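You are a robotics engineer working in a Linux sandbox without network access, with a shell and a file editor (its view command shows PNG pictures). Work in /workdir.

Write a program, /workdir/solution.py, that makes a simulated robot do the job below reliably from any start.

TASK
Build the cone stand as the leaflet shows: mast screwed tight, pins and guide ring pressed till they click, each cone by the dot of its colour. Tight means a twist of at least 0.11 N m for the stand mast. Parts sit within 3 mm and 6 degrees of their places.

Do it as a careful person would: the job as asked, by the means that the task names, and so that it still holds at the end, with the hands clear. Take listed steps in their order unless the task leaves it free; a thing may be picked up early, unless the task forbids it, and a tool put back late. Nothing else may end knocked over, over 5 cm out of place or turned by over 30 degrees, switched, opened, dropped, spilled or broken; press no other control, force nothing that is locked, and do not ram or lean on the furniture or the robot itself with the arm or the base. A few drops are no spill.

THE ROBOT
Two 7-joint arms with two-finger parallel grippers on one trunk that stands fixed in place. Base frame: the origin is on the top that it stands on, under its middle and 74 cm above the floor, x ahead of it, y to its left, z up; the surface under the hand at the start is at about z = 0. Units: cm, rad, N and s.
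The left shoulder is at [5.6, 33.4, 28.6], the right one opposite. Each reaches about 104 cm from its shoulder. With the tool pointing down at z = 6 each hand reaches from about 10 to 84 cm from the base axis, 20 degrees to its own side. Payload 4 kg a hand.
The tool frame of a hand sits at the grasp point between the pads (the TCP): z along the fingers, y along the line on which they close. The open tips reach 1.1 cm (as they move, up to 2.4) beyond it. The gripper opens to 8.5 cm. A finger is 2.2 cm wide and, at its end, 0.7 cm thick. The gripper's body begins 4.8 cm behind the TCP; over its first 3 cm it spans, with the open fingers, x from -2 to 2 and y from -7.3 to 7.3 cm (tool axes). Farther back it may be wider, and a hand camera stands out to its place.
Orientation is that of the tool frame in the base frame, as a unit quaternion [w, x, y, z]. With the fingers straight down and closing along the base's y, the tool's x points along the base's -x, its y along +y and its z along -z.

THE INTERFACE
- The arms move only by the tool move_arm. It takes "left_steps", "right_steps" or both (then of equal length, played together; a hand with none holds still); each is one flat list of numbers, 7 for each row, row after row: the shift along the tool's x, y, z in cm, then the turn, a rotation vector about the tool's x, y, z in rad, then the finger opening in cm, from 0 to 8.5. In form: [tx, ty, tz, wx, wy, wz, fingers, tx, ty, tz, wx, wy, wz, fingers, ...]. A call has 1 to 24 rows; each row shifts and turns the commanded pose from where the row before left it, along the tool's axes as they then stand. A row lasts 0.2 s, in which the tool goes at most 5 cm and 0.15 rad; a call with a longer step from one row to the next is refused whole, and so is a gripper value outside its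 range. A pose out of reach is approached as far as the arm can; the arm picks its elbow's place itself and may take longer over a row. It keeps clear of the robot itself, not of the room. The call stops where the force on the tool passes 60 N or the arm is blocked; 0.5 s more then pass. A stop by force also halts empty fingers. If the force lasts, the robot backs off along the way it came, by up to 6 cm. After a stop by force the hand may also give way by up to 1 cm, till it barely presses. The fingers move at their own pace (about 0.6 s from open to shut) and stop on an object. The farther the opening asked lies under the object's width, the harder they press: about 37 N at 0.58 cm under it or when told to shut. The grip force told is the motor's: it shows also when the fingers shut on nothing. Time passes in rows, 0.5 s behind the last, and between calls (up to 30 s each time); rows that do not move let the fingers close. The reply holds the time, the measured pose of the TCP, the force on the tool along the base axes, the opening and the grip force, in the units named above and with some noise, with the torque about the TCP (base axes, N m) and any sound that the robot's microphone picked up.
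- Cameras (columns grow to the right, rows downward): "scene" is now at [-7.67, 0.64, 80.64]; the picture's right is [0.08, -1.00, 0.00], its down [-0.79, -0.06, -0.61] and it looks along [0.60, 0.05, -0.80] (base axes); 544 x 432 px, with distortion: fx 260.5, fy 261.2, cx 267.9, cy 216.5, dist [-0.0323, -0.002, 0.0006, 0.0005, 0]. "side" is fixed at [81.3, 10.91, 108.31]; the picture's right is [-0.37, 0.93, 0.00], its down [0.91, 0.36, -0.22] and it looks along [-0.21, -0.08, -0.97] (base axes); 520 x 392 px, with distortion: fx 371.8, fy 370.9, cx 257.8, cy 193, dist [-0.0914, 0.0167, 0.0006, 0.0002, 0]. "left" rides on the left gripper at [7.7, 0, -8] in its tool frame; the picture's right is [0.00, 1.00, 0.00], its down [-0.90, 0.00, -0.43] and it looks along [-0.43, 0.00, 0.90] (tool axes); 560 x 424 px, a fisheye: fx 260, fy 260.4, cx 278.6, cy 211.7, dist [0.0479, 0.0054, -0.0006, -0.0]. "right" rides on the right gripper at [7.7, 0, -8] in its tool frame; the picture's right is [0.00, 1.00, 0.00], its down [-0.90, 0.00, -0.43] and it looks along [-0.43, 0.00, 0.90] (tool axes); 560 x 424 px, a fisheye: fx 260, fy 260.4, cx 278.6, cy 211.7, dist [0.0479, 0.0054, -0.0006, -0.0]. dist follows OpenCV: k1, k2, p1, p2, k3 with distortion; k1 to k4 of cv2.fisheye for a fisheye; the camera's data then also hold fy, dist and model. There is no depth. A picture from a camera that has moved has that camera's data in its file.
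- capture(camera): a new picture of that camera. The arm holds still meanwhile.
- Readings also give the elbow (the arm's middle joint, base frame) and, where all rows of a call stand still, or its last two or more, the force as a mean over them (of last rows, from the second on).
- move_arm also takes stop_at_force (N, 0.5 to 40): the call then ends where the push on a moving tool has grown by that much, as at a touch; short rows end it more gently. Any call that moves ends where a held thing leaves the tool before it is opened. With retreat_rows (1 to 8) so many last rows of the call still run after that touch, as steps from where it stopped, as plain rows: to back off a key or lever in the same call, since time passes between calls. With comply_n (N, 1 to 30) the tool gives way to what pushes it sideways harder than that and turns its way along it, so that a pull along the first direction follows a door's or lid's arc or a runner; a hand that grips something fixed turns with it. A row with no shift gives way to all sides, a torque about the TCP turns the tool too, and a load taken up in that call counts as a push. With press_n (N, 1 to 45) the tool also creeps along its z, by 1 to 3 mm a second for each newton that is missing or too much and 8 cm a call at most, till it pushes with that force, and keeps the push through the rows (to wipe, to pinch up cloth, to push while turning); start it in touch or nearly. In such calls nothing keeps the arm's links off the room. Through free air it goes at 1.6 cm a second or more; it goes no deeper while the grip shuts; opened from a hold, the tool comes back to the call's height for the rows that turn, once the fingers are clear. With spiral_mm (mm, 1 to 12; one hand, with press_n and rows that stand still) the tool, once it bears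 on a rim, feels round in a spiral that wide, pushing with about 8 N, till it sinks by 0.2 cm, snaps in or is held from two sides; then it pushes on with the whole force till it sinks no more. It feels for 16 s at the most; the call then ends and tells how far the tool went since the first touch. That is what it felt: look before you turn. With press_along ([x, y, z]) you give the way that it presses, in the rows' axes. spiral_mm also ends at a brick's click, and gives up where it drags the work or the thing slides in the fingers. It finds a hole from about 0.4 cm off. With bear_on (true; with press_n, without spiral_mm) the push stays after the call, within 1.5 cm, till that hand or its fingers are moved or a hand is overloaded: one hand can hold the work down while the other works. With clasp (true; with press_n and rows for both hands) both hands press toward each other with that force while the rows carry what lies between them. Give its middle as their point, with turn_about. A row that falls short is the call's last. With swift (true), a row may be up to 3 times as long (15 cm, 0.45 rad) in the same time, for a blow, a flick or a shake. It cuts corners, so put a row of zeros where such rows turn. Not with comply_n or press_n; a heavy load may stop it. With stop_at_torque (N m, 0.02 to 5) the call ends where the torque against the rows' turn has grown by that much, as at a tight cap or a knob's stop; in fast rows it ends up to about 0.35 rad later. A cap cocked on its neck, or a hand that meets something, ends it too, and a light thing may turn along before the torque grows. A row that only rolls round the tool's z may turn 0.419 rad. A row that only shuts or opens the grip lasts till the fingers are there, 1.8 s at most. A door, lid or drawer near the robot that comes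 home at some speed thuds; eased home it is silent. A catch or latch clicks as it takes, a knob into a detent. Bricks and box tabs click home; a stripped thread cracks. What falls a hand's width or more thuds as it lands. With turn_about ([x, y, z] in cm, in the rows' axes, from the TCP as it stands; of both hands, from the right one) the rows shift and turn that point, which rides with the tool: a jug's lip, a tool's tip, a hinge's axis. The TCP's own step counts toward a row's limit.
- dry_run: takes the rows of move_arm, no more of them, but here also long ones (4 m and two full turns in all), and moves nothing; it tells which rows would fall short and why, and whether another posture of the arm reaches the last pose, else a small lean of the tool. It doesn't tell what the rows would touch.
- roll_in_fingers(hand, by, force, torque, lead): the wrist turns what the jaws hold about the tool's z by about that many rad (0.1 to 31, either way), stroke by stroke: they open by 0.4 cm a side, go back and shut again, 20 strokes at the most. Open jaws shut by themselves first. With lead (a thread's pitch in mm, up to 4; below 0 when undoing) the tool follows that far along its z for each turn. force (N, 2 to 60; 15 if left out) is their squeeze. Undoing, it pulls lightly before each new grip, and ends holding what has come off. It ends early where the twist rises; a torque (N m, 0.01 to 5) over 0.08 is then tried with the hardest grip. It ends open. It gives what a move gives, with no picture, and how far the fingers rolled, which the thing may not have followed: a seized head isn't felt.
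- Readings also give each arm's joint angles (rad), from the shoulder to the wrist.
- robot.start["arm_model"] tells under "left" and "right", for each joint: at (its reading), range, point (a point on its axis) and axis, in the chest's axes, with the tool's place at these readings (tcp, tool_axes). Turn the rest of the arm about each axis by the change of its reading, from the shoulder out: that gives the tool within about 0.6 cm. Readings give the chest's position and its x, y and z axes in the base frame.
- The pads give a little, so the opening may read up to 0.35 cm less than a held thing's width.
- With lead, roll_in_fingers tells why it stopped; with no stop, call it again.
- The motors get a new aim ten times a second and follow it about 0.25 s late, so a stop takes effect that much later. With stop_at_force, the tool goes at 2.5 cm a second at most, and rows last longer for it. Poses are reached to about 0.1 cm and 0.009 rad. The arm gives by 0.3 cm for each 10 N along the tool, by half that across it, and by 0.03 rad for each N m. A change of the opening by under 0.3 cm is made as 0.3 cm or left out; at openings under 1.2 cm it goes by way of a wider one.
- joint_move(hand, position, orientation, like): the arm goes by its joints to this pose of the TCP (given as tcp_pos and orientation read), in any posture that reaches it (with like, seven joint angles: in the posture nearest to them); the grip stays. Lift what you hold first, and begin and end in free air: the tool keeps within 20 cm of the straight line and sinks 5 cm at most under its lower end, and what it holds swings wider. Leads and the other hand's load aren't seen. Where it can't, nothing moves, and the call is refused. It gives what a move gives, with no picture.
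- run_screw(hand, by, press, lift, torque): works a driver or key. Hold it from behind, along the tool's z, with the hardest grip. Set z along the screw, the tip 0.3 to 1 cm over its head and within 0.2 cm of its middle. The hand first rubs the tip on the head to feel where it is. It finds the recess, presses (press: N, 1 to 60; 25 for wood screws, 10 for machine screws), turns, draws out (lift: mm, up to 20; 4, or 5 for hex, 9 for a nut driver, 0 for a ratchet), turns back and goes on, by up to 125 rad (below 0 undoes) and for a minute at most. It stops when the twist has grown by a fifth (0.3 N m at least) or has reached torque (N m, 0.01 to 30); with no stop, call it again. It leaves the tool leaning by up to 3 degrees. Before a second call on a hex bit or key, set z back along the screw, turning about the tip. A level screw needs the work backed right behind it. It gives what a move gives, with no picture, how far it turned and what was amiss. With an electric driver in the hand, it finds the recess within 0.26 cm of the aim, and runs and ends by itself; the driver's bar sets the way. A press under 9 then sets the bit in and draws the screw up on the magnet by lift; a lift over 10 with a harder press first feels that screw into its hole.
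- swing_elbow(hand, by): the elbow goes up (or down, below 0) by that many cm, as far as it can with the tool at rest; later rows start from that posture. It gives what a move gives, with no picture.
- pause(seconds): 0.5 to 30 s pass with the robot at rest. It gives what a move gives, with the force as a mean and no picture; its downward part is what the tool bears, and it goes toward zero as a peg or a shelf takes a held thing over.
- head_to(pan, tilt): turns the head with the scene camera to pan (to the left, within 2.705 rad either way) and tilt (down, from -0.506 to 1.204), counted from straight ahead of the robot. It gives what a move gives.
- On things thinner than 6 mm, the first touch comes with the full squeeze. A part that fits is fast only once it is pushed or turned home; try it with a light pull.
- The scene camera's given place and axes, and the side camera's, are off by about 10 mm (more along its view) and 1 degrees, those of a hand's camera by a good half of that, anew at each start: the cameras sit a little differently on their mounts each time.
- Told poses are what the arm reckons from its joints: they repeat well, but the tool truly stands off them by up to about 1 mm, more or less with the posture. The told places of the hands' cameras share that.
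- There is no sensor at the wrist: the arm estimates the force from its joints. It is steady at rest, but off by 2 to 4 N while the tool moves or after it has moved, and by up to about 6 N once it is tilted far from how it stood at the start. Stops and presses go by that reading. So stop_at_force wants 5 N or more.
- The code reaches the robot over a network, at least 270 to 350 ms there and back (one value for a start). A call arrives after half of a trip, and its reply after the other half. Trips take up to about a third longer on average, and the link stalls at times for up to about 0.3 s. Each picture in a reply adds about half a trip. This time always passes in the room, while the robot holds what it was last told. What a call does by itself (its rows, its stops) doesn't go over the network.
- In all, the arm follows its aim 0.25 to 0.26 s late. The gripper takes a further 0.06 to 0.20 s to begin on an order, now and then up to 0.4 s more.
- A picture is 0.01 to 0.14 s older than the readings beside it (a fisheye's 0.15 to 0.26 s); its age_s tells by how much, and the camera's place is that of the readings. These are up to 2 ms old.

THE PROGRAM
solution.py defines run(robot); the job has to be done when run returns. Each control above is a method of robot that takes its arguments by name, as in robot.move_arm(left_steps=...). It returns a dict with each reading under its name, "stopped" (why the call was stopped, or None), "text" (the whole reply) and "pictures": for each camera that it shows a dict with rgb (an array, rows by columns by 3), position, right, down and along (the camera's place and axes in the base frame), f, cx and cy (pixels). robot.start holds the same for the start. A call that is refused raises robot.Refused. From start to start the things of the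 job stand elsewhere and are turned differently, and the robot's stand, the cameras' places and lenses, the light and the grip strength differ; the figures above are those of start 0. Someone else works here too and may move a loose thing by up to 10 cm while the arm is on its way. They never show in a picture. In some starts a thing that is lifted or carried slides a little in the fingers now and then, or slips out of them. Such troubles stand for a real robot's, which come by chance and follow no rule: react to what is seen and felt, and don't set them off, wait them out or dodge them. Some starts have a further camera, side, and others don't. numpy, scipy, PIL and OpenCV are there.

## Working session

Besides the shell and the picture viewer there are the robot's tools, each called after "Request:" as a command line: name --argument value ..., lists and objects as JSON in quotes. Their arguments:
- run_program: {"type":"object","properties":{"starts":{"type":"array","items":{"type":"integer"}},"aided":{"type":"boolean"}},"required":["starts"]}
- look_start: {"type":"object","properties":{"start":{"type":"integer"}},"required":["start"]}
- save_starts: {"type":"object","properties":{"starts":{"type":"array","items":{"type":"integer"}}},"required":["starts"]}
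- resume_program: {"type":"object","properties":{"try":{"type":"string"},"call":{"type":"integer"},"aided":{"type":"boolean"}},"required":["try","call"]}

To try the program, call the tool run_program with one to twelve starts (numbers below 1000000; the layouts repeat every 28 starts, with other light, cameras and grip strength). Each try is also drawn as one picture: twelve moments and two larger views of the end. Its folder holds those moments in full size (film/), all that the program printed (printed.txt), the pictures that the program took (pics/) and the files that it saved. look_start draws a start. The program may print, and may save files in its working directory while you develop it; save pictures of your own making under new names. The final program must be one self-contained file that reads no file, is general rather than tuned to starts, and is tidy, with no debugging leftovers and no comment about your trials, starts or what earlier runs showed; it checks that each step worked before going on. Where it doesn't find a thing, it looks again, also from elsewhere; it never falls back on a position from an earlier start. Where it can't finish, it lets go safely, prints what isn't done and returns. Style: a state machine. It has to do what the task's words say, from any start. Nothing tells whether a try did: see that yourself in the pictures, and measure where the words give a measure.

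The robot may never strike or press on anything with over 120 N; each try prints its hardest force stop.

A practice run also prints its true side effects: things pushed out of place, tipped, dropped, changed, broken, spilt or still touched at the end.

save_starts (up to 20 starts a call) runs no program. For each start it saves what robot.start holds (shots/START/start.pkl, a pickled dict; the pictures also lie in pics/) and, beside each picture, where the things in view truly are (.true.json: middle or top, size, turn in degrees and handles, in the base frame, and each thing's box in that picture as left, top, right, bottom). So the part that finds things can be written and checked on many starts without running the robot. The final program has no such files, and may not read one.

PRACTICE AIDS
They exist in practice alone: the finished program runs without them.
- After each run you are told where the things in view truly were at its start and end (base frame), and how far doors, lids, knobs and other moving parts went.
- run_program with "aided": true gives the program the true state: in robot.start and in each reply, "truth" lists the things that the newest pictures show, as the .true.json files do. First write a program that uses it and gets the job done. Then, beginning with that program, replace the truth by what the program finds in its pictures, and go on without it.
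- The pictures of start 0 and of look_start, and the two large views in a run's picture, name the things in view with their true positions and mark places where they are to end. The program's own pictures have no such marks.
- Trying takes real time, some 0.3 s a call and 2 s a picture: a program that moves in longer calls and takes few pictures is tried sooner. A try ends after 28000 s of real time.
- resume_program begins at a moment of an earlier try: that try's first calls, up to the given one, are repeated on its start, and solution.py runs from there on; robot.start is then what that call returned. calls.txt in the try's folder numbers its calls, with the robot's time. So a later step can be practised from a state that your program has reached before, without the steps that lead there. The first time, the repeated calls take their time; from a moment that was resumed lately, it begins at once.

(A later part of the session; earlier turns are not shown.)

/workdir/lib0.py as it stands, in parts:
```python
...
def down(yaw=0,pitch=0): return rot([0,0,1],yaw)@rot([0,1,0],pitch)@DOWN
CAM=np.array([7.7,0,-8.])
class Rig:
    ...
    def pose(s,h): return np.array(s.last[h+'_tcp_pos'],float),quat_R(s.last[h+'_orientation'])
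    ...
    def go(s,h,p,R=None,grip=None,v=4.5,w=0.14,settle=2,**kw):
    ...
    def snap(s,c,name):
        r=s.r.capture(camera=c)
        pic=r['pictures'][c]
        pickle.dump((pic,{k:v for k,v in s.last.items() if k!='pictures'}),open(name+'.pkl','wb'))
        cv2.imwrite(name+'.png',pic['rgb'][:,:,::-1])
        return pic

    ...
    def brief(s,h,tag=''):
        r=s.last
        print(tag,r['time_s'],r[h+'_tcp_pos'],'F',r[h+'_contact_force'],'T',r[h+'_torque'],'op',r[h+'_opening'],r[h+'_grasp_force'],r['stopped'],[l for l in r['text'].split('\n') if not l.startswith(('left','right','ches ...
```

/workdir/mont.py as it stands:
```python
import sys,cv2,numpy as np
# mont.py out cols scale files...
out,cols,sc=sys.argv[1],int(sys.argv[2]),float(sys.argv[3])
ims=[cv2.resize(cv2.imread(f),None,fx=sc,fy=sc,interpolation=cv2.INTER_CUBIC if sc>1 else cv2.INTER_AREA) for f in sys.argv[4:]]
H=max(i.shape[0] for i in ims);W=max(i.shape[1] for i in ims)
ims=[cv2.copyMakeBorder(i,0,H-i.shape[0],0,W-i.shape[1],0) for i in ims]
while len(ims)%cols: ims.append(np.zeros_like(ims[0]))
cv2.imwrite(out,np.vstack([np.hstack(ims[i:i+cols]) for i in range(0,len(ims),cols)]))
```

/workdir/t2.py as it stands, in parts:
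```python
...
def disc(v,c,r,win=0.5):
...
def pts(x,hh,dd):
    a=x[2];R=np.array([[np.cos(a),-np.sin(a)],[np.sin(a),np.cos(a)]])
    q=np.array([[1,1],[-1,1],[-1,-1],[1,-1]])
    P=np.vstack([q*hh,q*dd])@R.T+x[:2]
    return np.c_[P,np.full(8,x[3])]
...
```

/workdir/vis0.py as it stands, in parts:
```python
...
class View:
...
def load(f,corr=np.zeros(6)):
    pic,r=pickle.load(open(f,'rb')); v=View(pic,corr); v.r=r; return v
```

View /workdir/v.png

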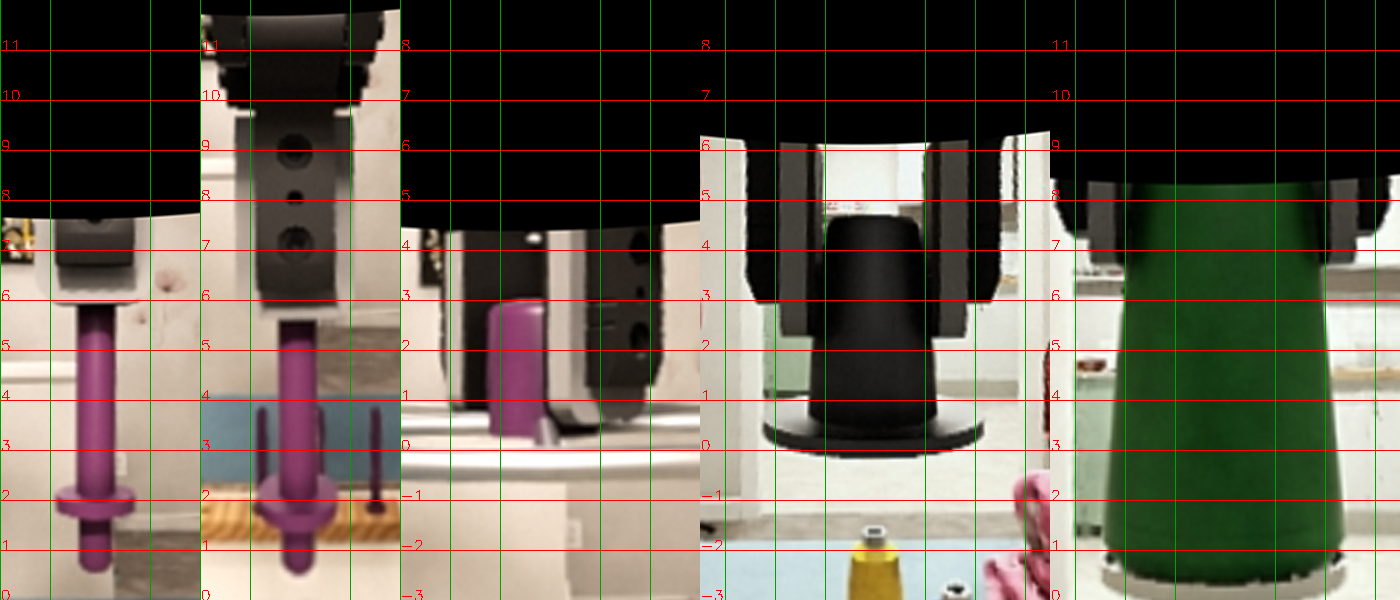

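View /workdir/v2.png

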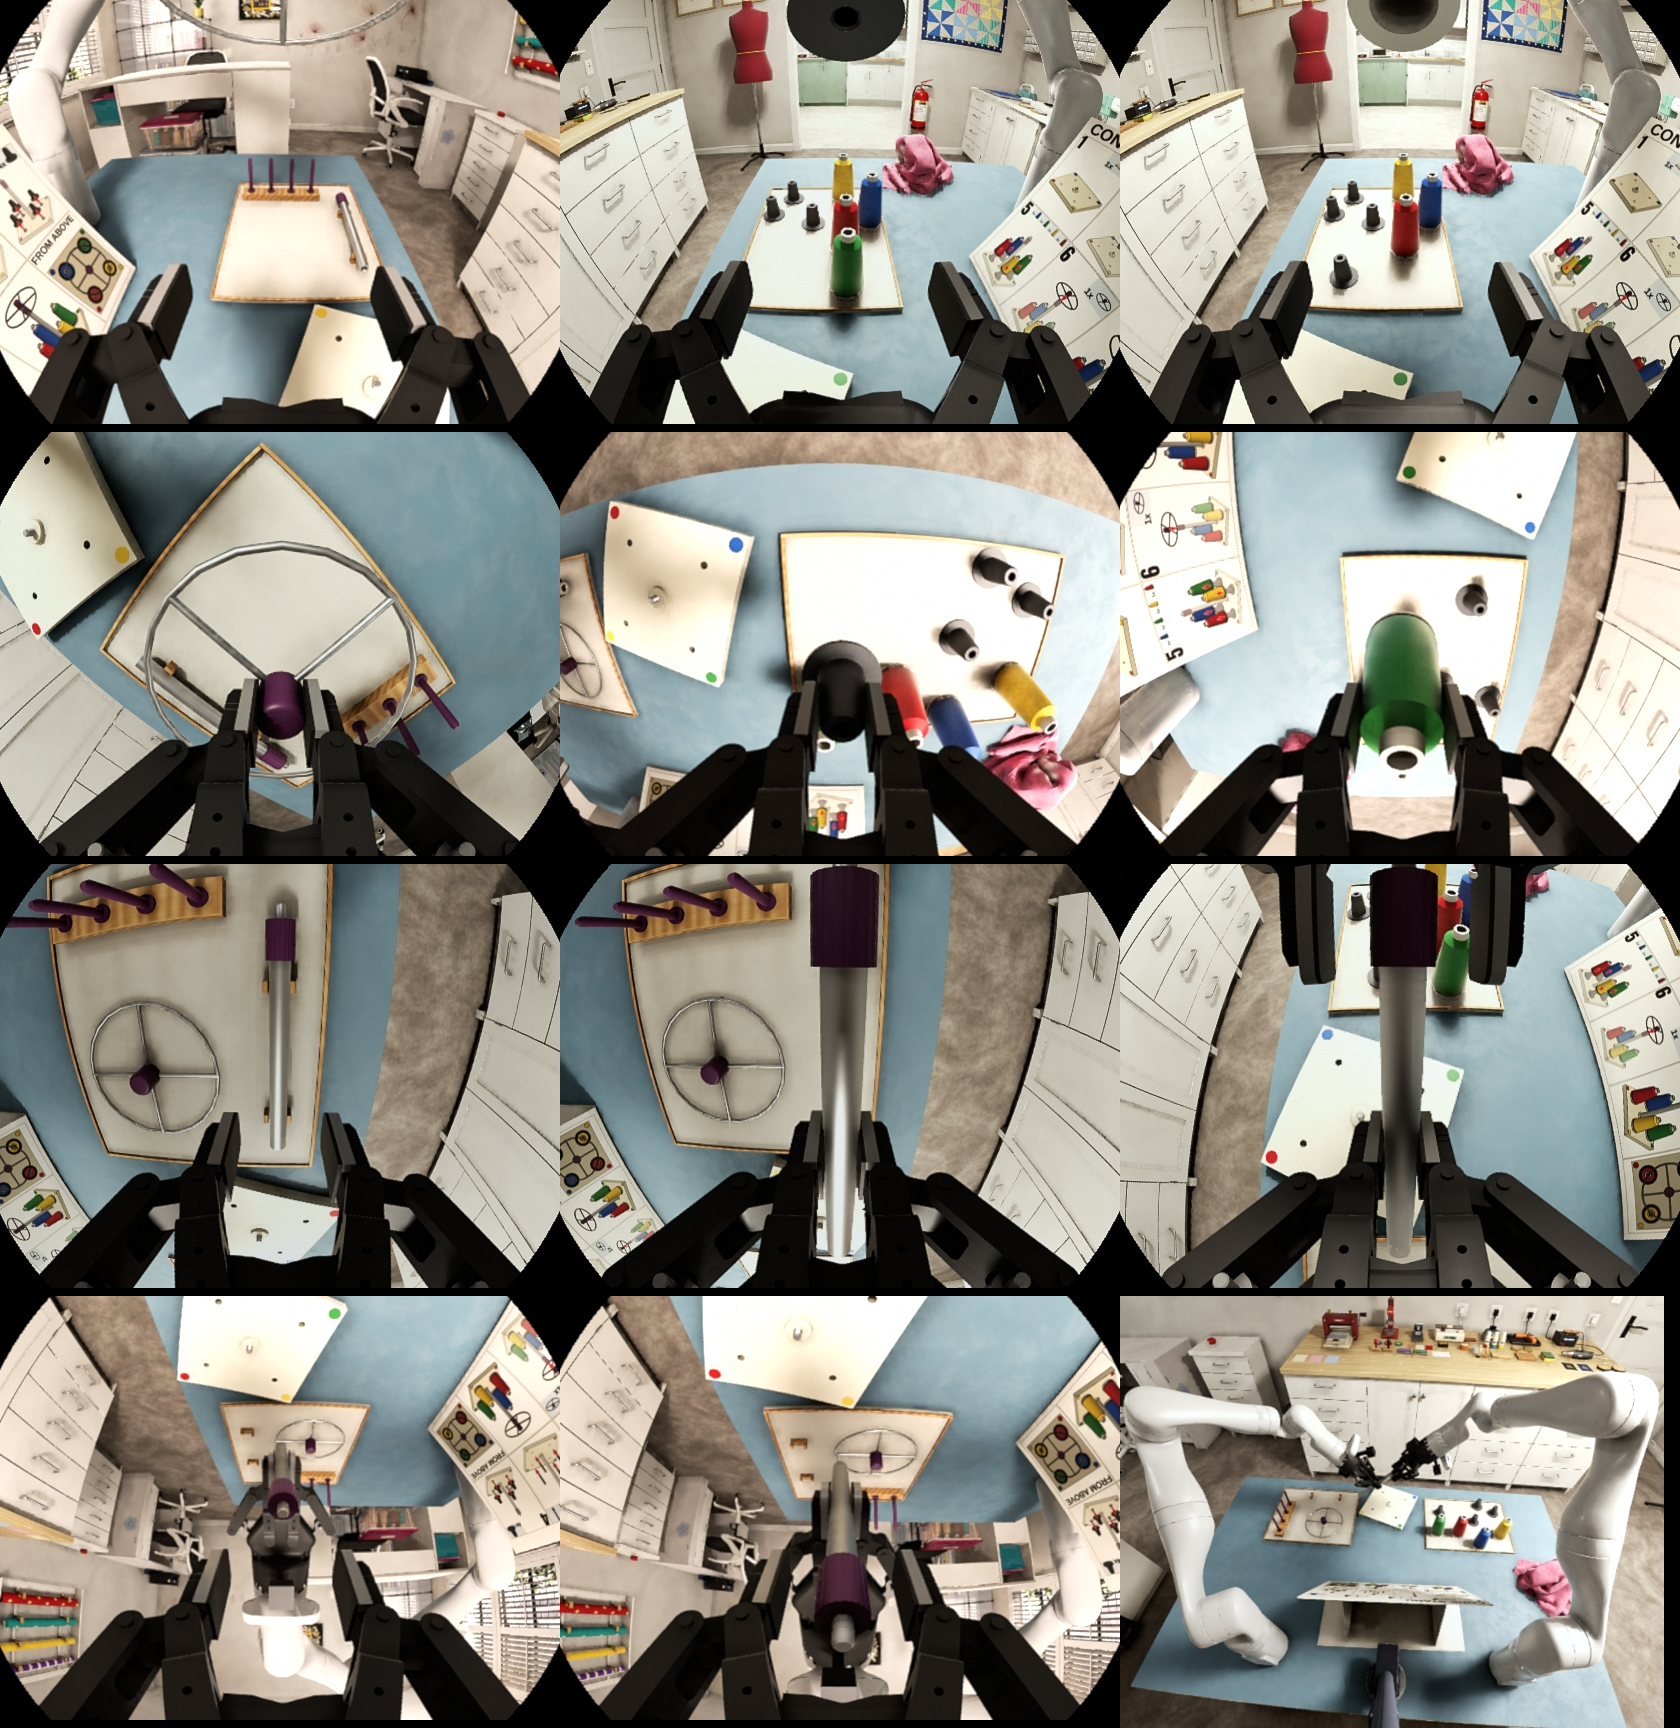

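```bash
cd /workdir; tail -5 runs/005_start0/calls.txt; cat lib0.py > solution.py; cat >> solution.py <<'E'
def run(robot):
    g=Rig(robot); pi=np.pi
    g.grip={'left':0,'right':5}
    def rows(h,rr,tag='',**kw):
        g.last=robot.move_arm(**{h+'_steps':[float(x) for r in rr for x in r]},**kw); g.brief(h,tag); return g.last
    rows('right',[[0]*6+[0]]*4,'close'); g.brief('left'); g.grip['right']=0
    g.snap('left','ho3l')
    rows('left',[[0]*6+[5]]*3,'open'); g.grip['left']=5
    rows('left',[[0,0,-2,0,0,0,5]]*4,'back'); g.brief('right')
    g.snap('left','ho4l'); g.snap('right','ho4')
    RL=down(pi/2,0.9); g.go('left',np.array([60.1,17,15])-RL@CAM+[0,5,6],RL,grip=8.5)
    g.go('left',np.array([60.1,19,16])-RL@CAM,RL,grip=8.5)
    h='right'
    g.go(h,[60.01,3.09,25],down(-0.5*pi+0.01-pi),v=2)
    g.go(h,[60.01,3.09,25],down(-pi+0.2))
    g.go(h,[60.01,3.09,25],down(-1.2));g.go(h,[60.01,3.09,25],down(0))
    g.go(h,[60.01,3.09,23.2],down(0),v=1); g.brief(h,'over')
    g.snap('left','st0l'); g.snap(h,'st0')
    rows(h,[[0,0,0.2,0,0,0,0]]*12,'touch',stop_at_force=6)
    g.snap('left','st1l')
    r=rows(h,[[0]*7]*6,'spiral',press_n=10,spiral_mm=4); print(r['text'])
    g.snap('left','st2l'); g.snap(h,'st2')
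    for i in range(4):
        r=rows(h,[[0,0,0,0,0,0.3,0]]*4,'turn',press_n=8,stop_at_torque=0.15)
    print(r['text'])
    g.snap('left','st3l')
E
```

```text
88 184.3 s capture
89 186.5 s move_arm
90 186.9 s capture
91 187.5 s capture
92 188.0 s capture
```

Request:
resume_program --try "005_start0" --call 89

```text
start 0: the program ran to its end; ended at 246 s after 25 calls; force stops 0; side effects: cones mast is still touched; picture: runs/006_start0/film.png
truly, at the start (base frame, cm): cone stand base middle [60.1, 3.2, 1.7], turned 160.0 degrees; cone holder middle [60.1, -38.5, 2.6], turned 1.0 degrees; red rayon cone middle [49.3, -23.4, 5.5], turned 1.0 degrees; cone holder middle [63.2, -32.6, 2.6], turned -176.0 degrees; yellow rayon cone middle [49.6, -39.0, 5.5], turned 1.0 degrees; cone holder middle [55.1, -30.0, 2.6], turned 36.0 degrees; green rayon cone middle [49.2, -15.6, 5.5], turned 1.0 degrees; cone holder middle [58.5, -16.9, 2.6], turned 168.0 degrees; blue rayon cone middle [44.8, -30.7, 5.5], turned -144.0 degrees; spool pin middle [56.5, 42.5, 5.2], turned 0.0 degrees; spool pin middle [52.3, 42.5, 5.2], turned 0.0 degrees; spool pin middle [48.1, 42.5, 5.2], turned 0.0 degrees; spool pin middle [43.9, 42.5, 5.2], turned 0.0 degrees; stand mast middle [62.6, 31.1, 2.1], turned -180.0 degrees; guide ring middle [50.0, 27.5, 1.8], turned 0.0 degrees; stand parts tray middle [53.5, 32.0, 1.0], turned 90.0 degrees
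truly, at the end (base frame, cm): cone stand base middle [59.7, 3.3, 1.7], turned 160.0 degrees; cone holder middle [60.1, -38.5, 2.6], turned 1.0 degrees; red rayon cone middle [49.3, -23.4, 5.5], turned 1.0 degrees; cone holder middle [63.2, -32.6, 2.6], turned -176.0 degrees; yellow rayon cone middle [49.6, -39.0, 5.5], turned 1.0 degrees; cone holder middle [55.1, -30.0, 2.6], turned 36.0 degrees; green rayon cone middle [49.2, -15.6, 5.5], turned 1.0 degrees; cone holder middle [58.5, -16.9, 2.6], turned 167.0 degrees; blue rayon cone middle [44.8, -30.7, 5.5], turned -144.0 degrees; spool pin middle [56.5, 42.5, 5.2], turned 0.0 degrees; spool pin middle [52.3, 42.5, 5.2], turned 0.0 degrees; spool pin middle [48.1, 42.5, 5.2], turned 0.0 degrees; spool pin middle [44.0, 42.5, 5.2], turned 0.0 degrees; stand mast middle [59.7, 3.3, 13.3], turned -34.0 degrees; guide ring middle [50.0, 27.4, 1.8], turned 0.0 degrees; stand parts tray middle [53.6, 32.0, 1.0], turned 90.0 degrees
, 3.26, 21.49] F [7.1, 2.8, 7.9] T [-0.16, -0.04, 0.28] op 2.16 36.8 None ['the right tool went since the first touch: [-0.34, 0.14, 0.03]']
time_s: 234.6
left_tcp_pos: [60.13, 17.58, 5.0]
left_orientation: [-0.307, -0.637, 0.637, -0.307]
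left_contact_force: [0.3, -0.5, -0.7]
left_mean force: [0.3, -0.54, -0.56]
left_torque: [0.09, 0.04, 0.0]
left_opening: 8.52
left_grasp_force: 0.0
left_joint angles: [-0.653, 1.33, -1.004, 1.449, 0.117, 0.782, 1.655]
left_elbow: [37.89, 58.39, 39.12]
right_tcp_pos: [59.68, 3.26, 21.49]
right_orientation: [0.007, -0.008, 1.0, 0.0]
right_contact_force: [7.1, 2.8, 7.9]
right_mean force: [1.79, 0.14, 7.61]
right_torque: [-0.16, -0.04, 0.28]
right_opening: 2.16
right_grasp_force: 36.8
right_joint angles: [0.445, 0.948, -0.489, 0.724, 0.401, 1.524, 2.395]
right_elbow: [36.92, -18.89, 53.4]
right joints allow a turn about the tool's z of: [5.934, -0.698]
the right tool went since the first touch: [-0.34, 0.14, 0.03]
chest position: [-0.01, 0.0, 28.57]
chest axes: [[1.0, 0.0, 0.0001], [0.0, 1.0, 0.0], [-0.0001, 0.0, 1.0]]
head pan, tilt: [0.077, 0.92]
turn 238.6 [59.6, 3.31, 21.48] F [6.1, 3.0, 8.0] T [-0.39, 0.04, 0.2] op 2.16 37.3 None []
turn 241.3 [59.61, 3.3, 21.47] F [5.3, 3.0, 7.3] T [-0.34, -0.06, -0.05] op 2.16 36.9 None []
turn 242.8 [59.69, 3.29, 21.41] F [2.1, 2.9, 0.4] T [-0.49, 0.21, 0.22] op 2.16 36.0 stopped in row 2 (right hand): the torque grew by the amount asked; the commanded pose is now the measured one ['stopped in row 2 (right hand): the torque grew by the amount asked; the commanded pose is now the measured one']
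turn 245.5 [59.71, 3.31, 21.36] F [0.0, 3.3, 6.1] T [-0.54, 0.05, 0.2] op 2.16 36.5 None []
time_s: 245.5
left_tcp_pos: [60.13, 17.58, 5.0]
left_orientation: [-0.307, -0.637, 0.637, -0.307]
left_contact_force: [0.1, -0.5, -0.7]
left_torque: [0.09, 0.03, 0.01]
left_opening: 8.52
left_grasp_force: 0.1
left_joint angles: [-0.653, 1.33, -1.004, 1.449, 0.117, 0.782, 1.655]
left_elbow: [37.89, 58.39, 39.12]
right_tcp_pos: [59.71, 3.31, 21.36]
right_orientation: [0.0, 0.938, -0.347, 0.005]
right_contact_force: [0.0, 3.3, 6.1]
right_torque: [-0.54, 0.05, 0.2]
right_opening: 2.16
right_grasp_force: 36.5
right_joint angles: [0.667, 0.913, 0.22, 0.726, -0.168, 1.51, -1.229]
right_elbow: [32.59, -12.79, 54.18]
right joints allow a turn about the tool's z of: [1.92, -4.538]
chest position: [-0.01, 0.0, 28.57]
chest axes: [[1.0, 0.0, 0.0001], [0.0, 1.0, 0.0], [-0.0001, 0.0, 1.0]]
head pan, tilt: [0.077, 0.92]
```

```bash
cd /workdir; d=runs/006_start0; head -8 $d/printed.txt | cut -c1-260; python3 mont.py v2.png 3 1 $d/ho3l.png $d/st0l.png $d/st0.png $d/st1l.png $d/st2l.png $d/st3l.png
```

```text
close 188.6 [55.96, 0.81, 23.84] F [1.1, 1.7, 1.6] T [-0.43, -0.11, 0.27] op 2.16 36.3 None []
 188.6 [55.99, 7.96, 18.04] F [-1.2, 0.0, -1.9] T [-0.05, -0.04, 0.12] op 1.56 37.2 None []
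open 190.8 [55.98, 7.95, 18.04] F [-1.3, 0.0, -1.1] T [-0.11, -0.08, 0.1] op 5.04 0.0 None []
back 192.5 [55.9, 13.65, 23.76] F [-0.6, -0.6, -0.1] T [0.07, 0.02, -0.06] op 5.04 0.1 None []
 192.5 [55.96, 0.82, 23.81] F [0.8, 2.7, 1.2] T [-0.44, -0.11, 0.2] op 2.16 36.5 None []
over 212.2 [59.97, 3.17, 23.17] F [1.9, 1.9, -0.1] T [-0.34, 0.25, 0.22] op 2.16 36.6 None []
touch 216.5 [60.01, 3.11, 21.45] F [1.1, 2.5, 2.0] T [-0.41, 0.16, 0.2] op 2.16 36.8 stopped in row 12 (right hand): the force on the tool changed by as much as was asked; the commanded pose now lies on the row's line, as far along as the tool got ["stopped in
spiral 234.6 [59.68, 3.26, 21.49] F [7.1, 2.8, 7.9] T [-0.16, -0.04, 0.28] op 2.16 36.8 None ['the right tool went since the first touch: [-0.34, 0.14, 0.03]']
```

View /workdir/v2.png

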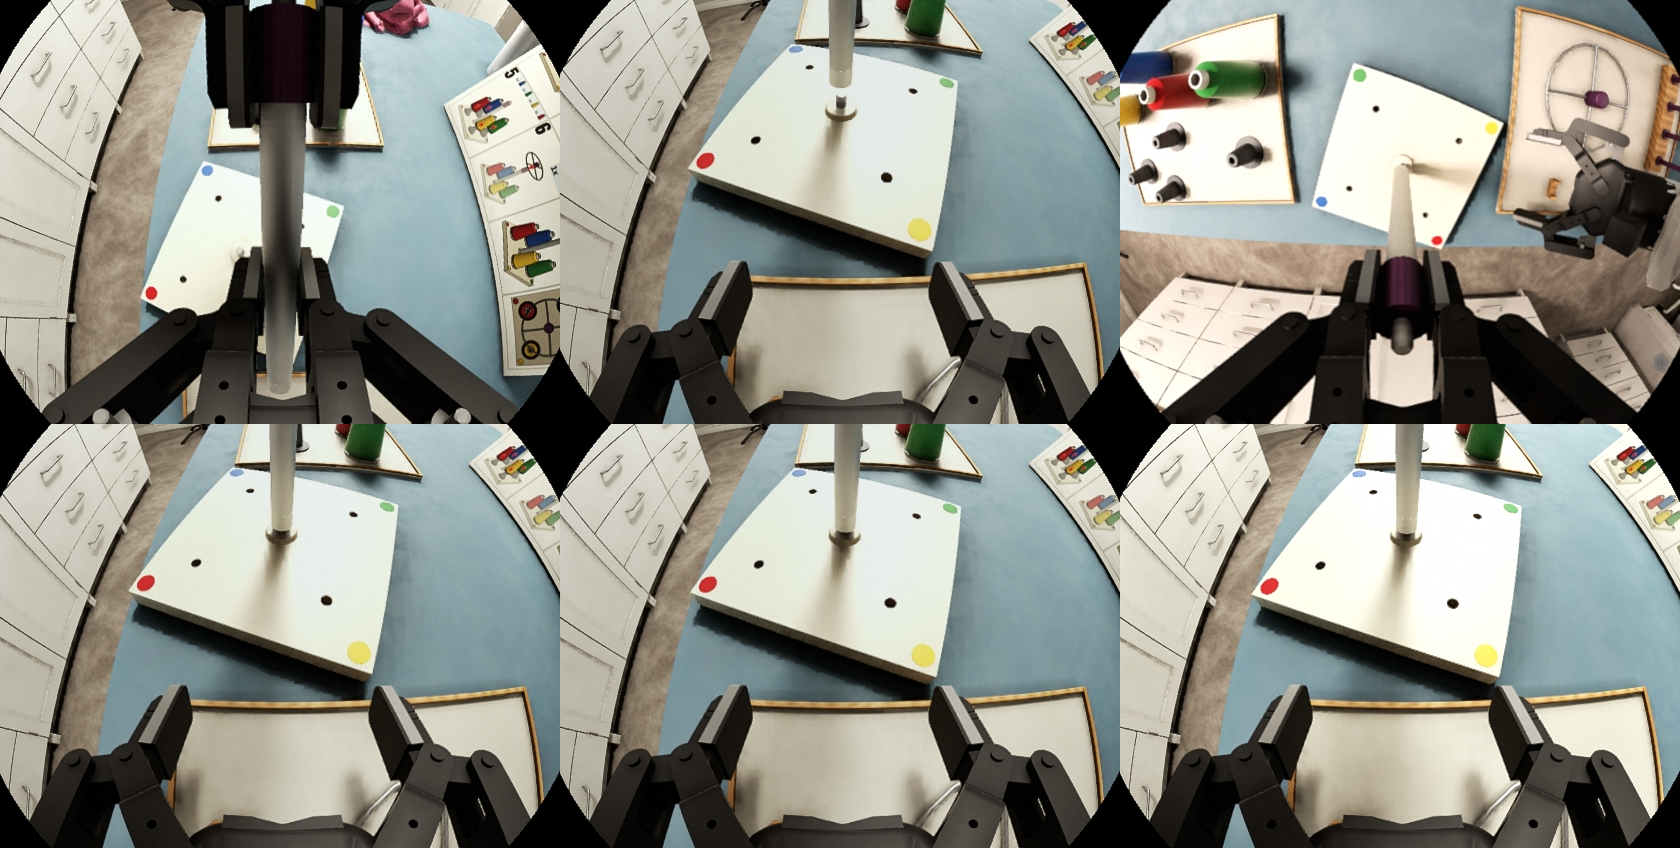

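```bash
cd /workdir; tail -3 runs/006_start0/calls.txt; cat >> lib0.py <<'E'
    def rr(s,h,rr,tag='',**kw):
        s.last=s.r.move_arm(**{h+'_steps':[float(x) for r in rr for x in r]},**kw); s.brief(h,tag); return s.last
E
cat lib0.py > solution.py; cat >> solution.py <<'E'
def run(robot):
    g=Rig(robot); pi=np.pi
    g.grip={'left':8.5,'right':0}
    h='right'
    for i in range(8):
        g.last=r=robot.roll_in_fingers(hand=h,by=4,lead=1.5,torque=0.2); g.brief(h,'roll'); print(r['right_joint angles'],[k for k in r if not k.startswith(('left','right'))])
        g.snap('left',f'roll{i}')
    print(r['text'])
E
```

```text
112 242.8 s move_arm
113 245.5 s move_arm
114 245.8 s capture
```

Request:
resume_program --try "006_start0" --call 113

```text
start 0: the program ran to its end; ended at 406 s after 16 calls; force stops 0; side effects: none; picture: runs/007_start0/film.png
truly, at the start (base frame, cm): cone stand base middle [60.1, 3.2, 1.7], turned 160.0 degrees; cone holder middle [60.1, -38.5, 2.6], turned 1.0 degrees; red rayon cone middle [49.3, -23.4, 5.5], turned 1.0 degrees; cone holder middle [63.2, -32.6, 2.6], turned -176.0 degrees; yellow rayon cone middle [49.6, -39.0, 5.5], turned 1.0 degrees; cone holder middle [55.1, -30.0, 2.6], turned 36.0 degrees; green rayon cone middle [49.2, -15.6, 5.5], turned 1.0 degrees; cone holder middle [58.5, -16.9, 2.6], turned 168.0 degrees; blue rayon cone middle [44.8, -30.7, 5.5], turned -144.0 degrees; spool pin middle [56.5, 42.5, 5.2], turned 0.0 degrees; spool pin middle [52.3, 42.5, 5.2], turned 0.0 degrees; spool pin middle [48.1, 42.5, 5.2], turned 0.0 degrees; spool pin middle [43.9, 42.5, 5.2], turned 0.0 degrees; stand mast middle [62.6, 31.1, 2.1], turned -180.0 degrees; guide ring middle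 [50.0, 27.5, 1.8], turned 0.0 degrees; stand parts tray middle [53.5, 32.0, 1.0], turned 90.0 degrees
truly, at the end (base frame, cm): cone stand base middle [59.8, 3.5, 1.7], turned 158.0 degrees; cone holder middle [60.1, -38.5, 2.6], turned 1.0 degrees; red rayon cone middle [49.3, -23.4, 5.5], turned 1.0 degrees; cone holder middle [63.2, -32.6, 2.6], turned -176.0 degrees; yellow rayon cone middle [49.6, -39.0, 5.5], turned 1.0 degrees; cone holder middle [55.1, -30.0, 2.6], turned 36.0 degrees; green rayon cone middle [49.2, -15.6, 5.5], turned 1.0 degrees; cone holder middle [58.5, -16.9, 2.6], turned 167.0 degrees; blue rayon cone middle [44.8, -30.7, 5.5], turned -144.0 degrees; spool pin middle [56.5, 42.5, 5.2], turned 0.0 degrees; spool pin middle [52.3, 42.5, 5.2], turned 0.0 degrees; spool pin middle [48.1, 42.5, 5.2], turned 0.0 degrees; spool pin middle [44.0, 42.5, 5.2], turned 0.0 degrees; stand mast middle [59.8, 3.5, 12.9], turned -175.0 degrees; guide ring middle [50.0, 27.4, 1.8], turned 0.0 degrees; stand parts tray middle [53.6, 32.0, 1.0], turned 90.0 degrees
ilt', 'fingers rolled', 'strokes', 'pictures']
roll 355.8 [59.69, 3.53, 21.34] F [-0.3, 1.3, 0.7] T [-0.29, -0.04, 0.05] op 3.24 0.1 None ['fingers rolled: 3.997', 'strokes: 2']
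[0.74, 0.895, 0.377, 0.787, -0.267, 1.461, -2.25] ['stopped', 'text', 'time_s', 'chest position', 'chest axes', 'head pan, tilt', 'fingers rolled', 'strokes', 'pictures']
roll 381.0 [59.79, 3.44, 21.31] F [0.2, 1.1, -0.1] T [-0.18, -0.06, 0.19] op 3.24 0.0 the twist at the wrist rose to the torque asked for ['fingers rolled: 0.75', 'strokes: 3', 'stopped: the twist at the wrist rose to the torque asked for']
[0.531, 0.916, -0.192, 0.731, 0.15, 1.487, 0.442] ['stopped', 'text', 'time_s', 'chest position', 'chest axes', 'head pan, tilt', 'fingers rolled', 'strokes', 'pictures']
roll 393.1 [59.78, 3.45, 21.3] F [0.2, 2.1, -0.3] T [-0.43, -0.03, 0.06] op 3.24 0.1 the twist at the wrist rose to the torque asked for ['fingers rolled: 0.017', 'strokes: 2', 'stopped: the twist at the wrist rose to the torque asked for']
[0.536, 0.918, -0.175, 0.728, 0.134, 1.491, 0.353] ['stopped', 'text', 'time_s', 'chest position', 'chest axes', 'head pan, tilt', 'fingers rolled', 'strokes', 'pictures']
roll 405.2 [59.78, 3.45, 21.3] F [0.0, 0.6, 0.3] T [-0.31, 0.07, 0.19] op 3.24 0.1 the twist at the wrist rose to the torque asked for ['fingers rolled: 0.035', 'strokes: 2', 'stopped: the twist at the wrist rose to the torque asked for']
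[0.545, 0.916, -0.148, 0.73, 0.113, 1.489, 0.223] ['stopped', 'text', 'time_s', 'chest position', 'chest axes', 'head pan, tilt', 'fingers rolled', 'strokes', 'pictures']
time_s: 405.2
left_tcp_pos: [60.1, 17.57, 5.01]
left_orientation: [-0.307, -0.637, 0.637, -0.307]
left_contact_force: [-0.3, -0.3, -1.3]
left_mean force: [-0.35, -0.34, -1.19]
left_torque: [0.0, -0.03, 0.04]
left_opening: 8.52
left_grasp_force: 0.1
left_joint angles: [-0.653, 1.33, -1.004, 1.449, 0.117, 0.782, 1.655]
left_elbow: [37.9, 58.4, 39.11]
right_tcp_pos: [59.78, 3.45, 21.3]
right_orientation: [-0.004, 0.908, 0.419, 0.006]
right_contact_force: [0.0, 0.6, 0.3]
right_mean force: [-0.02, 0.52, 0.28]
right_torque: [-0.31, 0.07, 0.19]
right_opening: 3.24
right_grasp_force: 0.1
right_joint angles: [0.545, 0.916, -0.148, 0.73, 0.113, 1.489, 0.223]
right_elbow: [34.81, -16.21, 54.3]
chest position: [-0.01, 0.0, 28.57]
chest axes: [[1.0, 0.0, 0.0], [0.0, 1.0, 0.0], [0.0, 0.0, 1.0]]
head pan, tilt: [0.077, 0.92]
fingers rolled: 0.035
strokes: 2
stopped: the twist at the wrist rose to the torque asked for
```

```bash
cd /workdir; grep -a '^roll' runs/007_start0/printed.txt | cut -c1-230; cat runs/007_start0/calls.txt | tail -17 | tr '\n' ';'
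```

```text
roll 265.0 [59.8, 3.39, 21.35] F [0.6, 2.2, 0.6] T [-0.68, 0.08, 0.06] op 3.24 0.0 None ['fingers rolled: 3.997', 'strokes: 3']
roll 293.9 [59.75, 3.33, 21.31] F [-0.3, 1.3, -0.5] T [-0.3, -0.09, 0.24] op 3.24 0.1 None ['fingers rolled: 3.997', 'strokes: 3']
roll 314.6 [59.76, 3.39, 21.25] F [-0.2, 1.2, 1.0] T [-0.31, -0.11, 0.16] op 3.24 0.1 None ['fingers rolled: 3.997', 'strokes: 3']
roll 335.1 [59.75, 3.51, 21.26] F [-0.3, 1.6, -0.2] T [-0.35, -0.19, -0.03] op 3.24 0.1 None ['fingers rolled: 3.997', 'strokes: 3']
roll 355.8 [59.69, 3.53, 21.34] F [-0.3, 1.3, 0.7] T [-0.29, -0.04, 0.05] op 3.24 0.1 None ['fingers rolled: 3.997', 'strokes: 2']
roll 381.0 [59.79, 3.44, 21.31] F [0.2, 1.1, -0.1] T [-0.18, -0.06, 0.19] op 3.24 0.0 the twist at the wrist rose to the torque asked for ['fingers rolled: 0.75', 'strokes: 3', 'stopped: the twist at the wrist rose to the torque a
roll 393.1 [59.78, 3.45, 21.3] F [0.2, 2.1, -0.3] T [-0.43, -0.03, 0.06] op 3.24 0.1 the twist at the wrist rose to the torque asked for ['fingers rolled: 0.017', 'strokes: 2', 'stopped: the twist at the wrist rose to the torque a
roll 405.2 [59.78, 3.45, 21.3] F [0.0, 0.6, 0.3] T [-0.31, 0.07, 0.19] op 3.24 0.1 the twist at the wrist rose to the torque asked for ['fingers rolled: 0.035', 'strokes: 2', 'stopped: the twist at the wrist rose to the torque ask
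113 245.5 s move_arm;114 265.0 s roll_in_fingers;115 265.4 s capture;116 293.9 s roll_in_fingers;117 294.2 s capture;118 314.6 s roll_in_fingers;119 314.9 s capture;120 335.1 s roll_in_fingers;121 335.4 s capture;122 355.8 s roll_in_fingers;123 356.2 s capture;124 381.0 s roll_in_fingers;125 381.4 s capture;126 393.1 s roll_in_fingers;127 393.4 s capture;128 405.2 s roll_in_fingers;129 405.6 s capture;
```

```bash
cd /workdir; grep -oh '{"name": "[a-z ]*leaflet[^}]*}' shots/*/pics/*.true.json | head -3; grep -oh '{"name": "cone tray[^}]*}' shots/*/pics/*.true.json | head -1
cat > explib.sh <<'E'
cat lib0.py; grep -v 'import \*' vis0.py; sed -n '2,/^if __name__/p' t2.py | head -n -1
python3 -c "
import numpy as np
print('CO=',{h:np.load(f'corr0_{h}.npy').round(5).tolist() for h in ('left','right')})"
cat <<'F'
pi=np.pi
def see_base(g,h,x,name,ks=range(8)):
    v=View(g.snap(h,name),np.array(CO[h])); z={'left':1.82,'right':1.70}[h]
    x=np.r_[x[:3],z]
    for _ in range(2):
        P=pts(x,5,7.9); m=[disc(v,P[k],0.38 if k<4 else 0.75) for k in ks]
        ok=[(k,a[0]) for k,a in zip(ks,m) if a[2]<0.03 and abs(a[1]-(0.38 if k<4 else 0.75))<0.08]
        r=least_squares(lambda y:np.concatenate([(pts(np.r_[y,z],5,7.9)[k]-c)[:2] for k,c in ok]),x[:3],loss='soft_l1',f_scale=0.03); x=np.r_[r.x,z]
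    print('base',h,x.round(3),len(ok),np.abs(r.fun).max().round(3)); return x
F
E
bash explib.sh > solution.py; cat >> solution.py <<'E'
def run(robot):
    g=Rig(robot)
    g.grip={'left':8.5,'right':3.2}
    h='left'
    p,R=g.pose(h); g.go(h,p+[0,0,12],R)
    R=down(-pi/2+2*pi,-0.5)
    g.go(h,[60,22,18],down(pi),grip=0); g.go(h,[60,22,18],down(1.5*pi),grip=0)
    tip=np.array([58,10.5,1.8])
    g.go(h,tip+[0,0,3]-R[:,2]*2.4,R); g.snap('scene','hold_s')
    pa=list(R.T@[0,0,-1.])
    g.go(h,tip+[0,0,-0.5]-R[:,2]*2.4,R,v=0.3,stop_at_force=6,settle=0); g.brief(h,'touch')
    g.rr(h,[[0]*7]*8,'bear',press_n=12,press_along=pa,bear_on=True)
    g.snap('left','bear0')
    for t in (0.2,0.3,0.45):
        g.last=robot.roll_in_fingers(hand='right',by=2,lead=1.25,torque=t); g.brief('right',f'roll {t}'); g.brief('left')
        print(robot.capture(camera='side').get('truth'))
    g.snap('left','bear1')
    g.rr('right',[[0,0,0,0,0,0,5]]*2+[[0,0,-2,0,0,0,5]]*3); g.grip['right']=5
    g.go('right',[45,-25,30],down(-1.5),grip=8.5)
    p,R=g.pose(h); g.go(h,p+[0,5,12],R,grip=3)
    x=np.array([59.8,3.5,np.radians(158.4),1.8])
    g.go(h,[43.9,42.5,16],down(pi),grip=3);g.go(h,[43.9,42.5,14],down(pi/2),grip=3)
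    g.go(h,[43.9,42.5,8.5]); g.go(h,[43.9,42.5,8.5],grip=0,settle=4)
    g.go(h,[43.9,42.5,15],v=1.5)
    P=pts(x,5,7.9); k=0
    d=P[k]-x[[0,1,3]]; yaw=np.arctan2(-d[1],-d[0]); print(P[k],yaw)
    yaw=0.2
    g.go(h,[48,15,15],down(yaw)); g.go(h,[P[k][0],P[k][1],12]); 
    x=see_base(g,h,x,'pin_over'); P=pts(x,5,7.9)
    g.go(h,[P[k][0],P[k][1],10]); g.brief(h,'over'); g.snap(h,'pin_over2'); print(P[k])
    g.rr(h,[[0,0,0.15,0,0,0,0]]*14,'down',stop_at_force=8)
    for f in (10,20,30,40):
        g.rr(h,[[0]*7]*6,f'press{f}',press_n=f)
    g.snap(h,'pin_in')
    g.rr(h,[[0,0,0,0,0,0,3]]*3); g.rr(h,[[0,0,-2,0,0,0,3]]*3); g.snap(h,'pin_done')
E
```

```text
{"name": "cone stand leaflet", "centre": [21.8, 19.8, 13.3], "size": [42.0, 19.3, 26.5], "yaw": 50.0, "tilt": 0, "foot_top_z": [0.0, 26.5], "box": [27, -72, 593, 181]}
{"name": "cone stand leaflet", "centre": [21.8, 19.8, 13.3], "size": [42.0, 19.3, 26.5], "yaw": 50.0, "tilt": 0, "foot_top_z": [0.0, 26.5], "box": [322, -102, 592, 167]}
{"name": "cone stand leaflet", "centre": [21.8, 19.8, 13.3], "size": [42.0, 19.3, 26.5], "yaw": 50.0, "tilt": 0, "foot_top_z": [0.0, 26.5], "box": [126, 178, 272, 309]}
{"name": "cone tray", "centre": [52.7, -37.5, 0.5], "size": [32.0, 24.0, 0.9], "yaw": 91.0, "tilt": 0, "foot_top_z": [0.0, 0.9], "box": [-21, 141, 103, 261]}
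```

Request:
resume_program --try "007_start0" --call 128 --aided true

```text
start 0: the program ran to its end; ended at 506 s after 37 calls; force stops 0; side effects: none; picture: runs/008_start0/film.png
truly, at the start (base frame, cm): cone stand base middle [60.1, 3.2, 1.7], turned 160.0 degrees; cone holder middle [60.1, -38.5, 2.6], turned 1.0 degrees; red rayon cone middle [49.3, -23.4, 5.5], turned 1.0 degrees; cone holder middle [63.2, -32.6, 2.6], turned -176.0 degrees; yellow rayon cone middle [49.6, -39.0, 5.5], turned 1.0 degrees; cone holder middle [55.1, -30.0, 2.6], turned 36.0 degrees; green rayon cone middle [49.2, -15.6, 5.5], turned 1.0 degrees; cone holder middle [58.5, -16.9, 2.6], turned 168.0 degrees; blue rayon cone middle [44.8, -30.7, 5.5], turned -144.0 degrees; spool pin middle [56.5, 42.5, 5.2], turned 0.0 degrees; spool pin middle [52.3, 42.5, 5.2], turned 0.0 degrees; spool pin middle [48.1, 42.5, 5.2], turned 0.0 degrees; spool pin middle [43.9, 42.5, 5.2], turned 0.0 degrees; stand mast middle [62.6, 31.1, 2.1], turned -180.0 degrees; guide ring middle [50.0, 27.5, 1.8], turned 0.0 degrees; stand parts tray middle [53.5, 32.0, 1.0], turned 90.0 degrees
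truly, at the end (base frame, cm): cone stand base middle [59.8, 3.6, 1.7], turned 158.0 degrees; cone holder middle [60.1, -38.5, 2.6], turned 1.0 degrees; red rayon cone middle [49.3, -23.4, 5.5], turned 1.0 degrees; cone holder middle [63.2, -32.6, 2.6], turned -176.0 degrees; yellow rayon cone middle [49.6, -39.0, 5.5], turned 1.0 degrees; cone holder middle [55.1, -30.0, 2.6], turned 36.0 degrees; green rayon cone middle [49.2, -15.6, 5.5], turned 1.0 degrees; cone holder middle [58.5, -16.9, 2.6], turned 167.0 degrees; blue rayon cone middle [44.8, -30.7, 5.5], turned -144.0 degrees; spool pin middle [56.5, 42.5, 5.2], turned 0.0 degrees; spool pin middle [52.3, 42.5, 5.2], turned 0.0 degrees; spool pin middle [48.1, 42.5, 5.2], turned 0.0 degrees; spool pin middle [53.3, 0.8, 5.0], turned -63.0 degrees; stand mast middle [59.8, 3.6, 12.9], turned -176.0 degrees; guide ring middle [50.0, 27.5, 1.8], turned 0.0 degrees; cone tray middle [53.9, -27.2, 0.5], turned 91.0 degrees
': [0.5, 10.5]}, {'name': 'cone holder', 'centre': [58.5, -16.9, 2.6], 'size': [4.4, 4.4, 4.2], 'yaw': 167.0, 'tilt': 0, 'foot_top_z': [0.5, 4.7]}, {'name': 'blue rayon cone', 'centre': [44.8, -30.7, 5.5], 'size': [4.9, 4.7, 10.0], 'yaw': -144.0, 'tilt': 0, 'foot_top_z': [0.5, 10.5]}, {'name': 'spool pin', 'centre': [56.5, 42.5, 5.2], 'size': [1.6, 1.6, 8.8], 'yaw': 0.0, 'tilt': 0, 'foot_top_z': [0.8, 9.6]}, {'name': 'spool pin', 'centre': [52.3, 42.5, 5.2], 'size': [1.6, 1.6, 8.8], 'yaw': 0.0, 'tilt': 0, 'foot_top_z': [0.8, 9.6]}, {'name': 'spool pin', 'centre': [48.1, 42.5, 5.2], 'size': [1.6, 1.6, 8.8], 'yaw': 0.0, 'tilt': 0, 'foot_top_z': [0.8, 9.6]}, {'name': 'spool pin', 'centre': [44.0, 42.5, 5.2], 'size': [1.6, 1.6, 8.8], 'yaw': 0.0, 'tilt': 0, 'foot_top_z': [0.8, 9.6]}, {'name': 'stand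 mast', 'centre': [59.8, 3.5, 12.9], 'size': [2.2, 2.2, 21.2], 'yaw': -175.0, 'tilt': 0, 'foot_top_z': [2.3, 23.5]}, {'name': 'guide ring', 'centre': [50.0, 27.4, 1.8], 'size': [14.5, 14.5, 2.7], 'yaw': 0.0, 'tilt': 0, 'foot_top_z': [0.4, 3.1]}, {'name': 'stand parts tray', 'centre': [53.6, 32.0, 1.0], 'size': [32.0, 26.0, 2.0], 'yaw': 90.0, 'tilt': 0, 'foot_top_z': [0.0, 2.0]}]
 462.8 [59.6, 3.37, 27.29] F [1.6, 2.9, -0.4] T [-0.45, 0.21, 0.05] op 5.04 0.0 None []
[53.31049481  0.69174033  1.8       ] 0.40840704496667324
base left [59.788  3.556  2.764  1.82 ] 6 0.038
over 488.9 [53.27, 0.69, 9.96] F [-0.8, -0.7, 0.5] T [0.15, -0.22, 0.06] op 0.76 36.5 None []
[53.29554489  0.75399129  1.82      ]
down 492.3 [53.34, 0.71, 9.07] F [0.5, 0.1, 2.8] T [0.19, -0.09, 0.05] op 0.76 37.2 stopped in row 10 (left hand): the force on the tool changed by as much as was asked; the commanded pose now lies on the row's line, as far along as the tool got ["stopped in row 10 (left hand): the force on the tool changed by as much as was asked; the commanded pose now lies on the row's line, as far along as the tool got"]
press10 494.4 [53.34, 0.74, 8.8] F [-1.4, 0.5, 7.8] T [0.38, -0.14, 0.06] op 0.76 36.7 None []
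press20 496.5 [53.32, 0.72, 8.65] F [-2.6, 2.3, 19.2] T [0.38, 0.01, 0.09] op 0.76 36.9 None []
press30 498.5 [53.33, 0.71, 8.17] F [-5.7, 5.6, 30.2] T [0.42, 0.12, 0.07] op 0.76 37.1 None ['heard: snap']
press40 500.5 [53.45, 0.72, 7.46] F [-5.9, 5.1, 33.8] T [0.7, -0.04, 0.07] op 0.76 36.8 None []
 503.8 [53.36, 0.83, 7.46] F [-0.9, -1.6, 0.8] T [0.38, -0.25, 0.08] op 3.04 0.0 None []
 505.3 [53.25, 0.79, 11.53] F [-0.3, 0.0, 0.1] T [0.15, -0.09, -0.08] op 3.04 0.0 None []
```

```bash
cd /workdir; d=runs/008_start0; grep -av "^\[{" $d/printed.txt | head -9 | cut -c1-250; tail -8 $d/calls.txt | tr '\n' ';'; python3 mont.py v2.png 3 0.9 $d/hold_s.png $d/bear1.png $d/pin_over.png $d/pin_over2.png $d/pin_in.png $d/pin_done.png
python3 - <<'E'
s=open('/workdir/lib0.py').read()
s=s.replace("r['stopped'],[l for l in r['text'].split('\\n') if not l.startswith(('left','right','chest','head','time'))])","[l[:70] for l in r['text'].split('\\n') if not l.startswith(('left','right','chest','head','time'))])")
open('/workdir/lib0.py','w').write(s)
E
```

```text
STOP stopped in row 12 (left hand): the force on the tool changed by as much as was asked; the commanded pose now lies on the row's line, as far along as the tool got
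touch 420.5 [58.06, 11.79, 4.39] F [-1.3, 0.8, 0.6] T [0.11, -0.17, 0.15] op 0.0 27.4 stopped in row 12 (left hand): the force on the tool changed by as much as was asked; the commanded pose now lies on the row's line, as far along as the tool got ["
bear 422.9 [58.09, 11.75, 4.38] F [-3.4, 1.9, 11.8] T [0.14, -0.11, 0.15] op 0.0 27.0 None []
roll 0.2 434.9 [59.74, 3.44, 21.35] F [-0.6, 1.0, 0.6] T [-0.27, -0.06, 0.25] op 3.24 0.0 the twist at the wrist rose to the torque asked for ['fingers rolled: 0.035', 'strokes: 2', 'stopped: the twist at the wrist rose to the torque asked for']
 434.9 [58.09, 11.75, 4.38] F [-3.4, 1.9, 11.6] T [0.14, -0.1, 0.12] op 0.0 27.2 the twist at the wrist rose to the torque asked for ['fingers rolled: 0.035', 'strokes: 2', 'stopped: the twist at the wrist rose to the torque asked for']
roll 0.3 446.4 [59.7, 3.43, 21.33] F [0.1, 2.3, 0.6] T [-0.39, -0.03, 0.16] op 3.24 0.0 the twist at the wrist rose to the torque asked for ['fingers rolled: 0.035', 'strokes: 2', 'stopped: the twist at the wrist rose to the torque asked for']
 446.4 [58.09, 11.75, 4.38] F [-3.3, 2.1, 11.8] T [0.12, -0.09, 0.12] op 0.0 26.8 the twist at the wrist rose to the torque asked for ['fingers rolled: 0.035', 'strokes: 2', 'stopped: the twist at the wrist rose to the torque asked for']
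roll 0.45 459.6 [59.68, 3.46, 21.33] F [-0.2, 3.4, -0.1] T [-0.64, -0.08, 0.09] op 3.24 0.1 the twist at the wrist rose to the torque asked for ['fingers rolled: 0.297', 'strokes: 2', 'stopped: the twist at the wrist rose to the torque asked for']
 459.6 [58.09, 11.75, 4.38] F [-3.4, 2.0, 11.7] T [0.12, -0.11, 0.14] op 0.0 26.7 the twist at the wrist rose to the torque asked for ['fingers rolled: 0.297', 'strokes: 2', 'stopped: the twist at the wrist rose to the torque asked for']
158 494.4 s move_arm;159 496.5 s move_arm;160 498.5 s move_arm;161 500.5 s move_arm;162 500.9 s capture;163 503.8 s move_arm;164 505.3 s move_arm;165 505.6 s capture;
```

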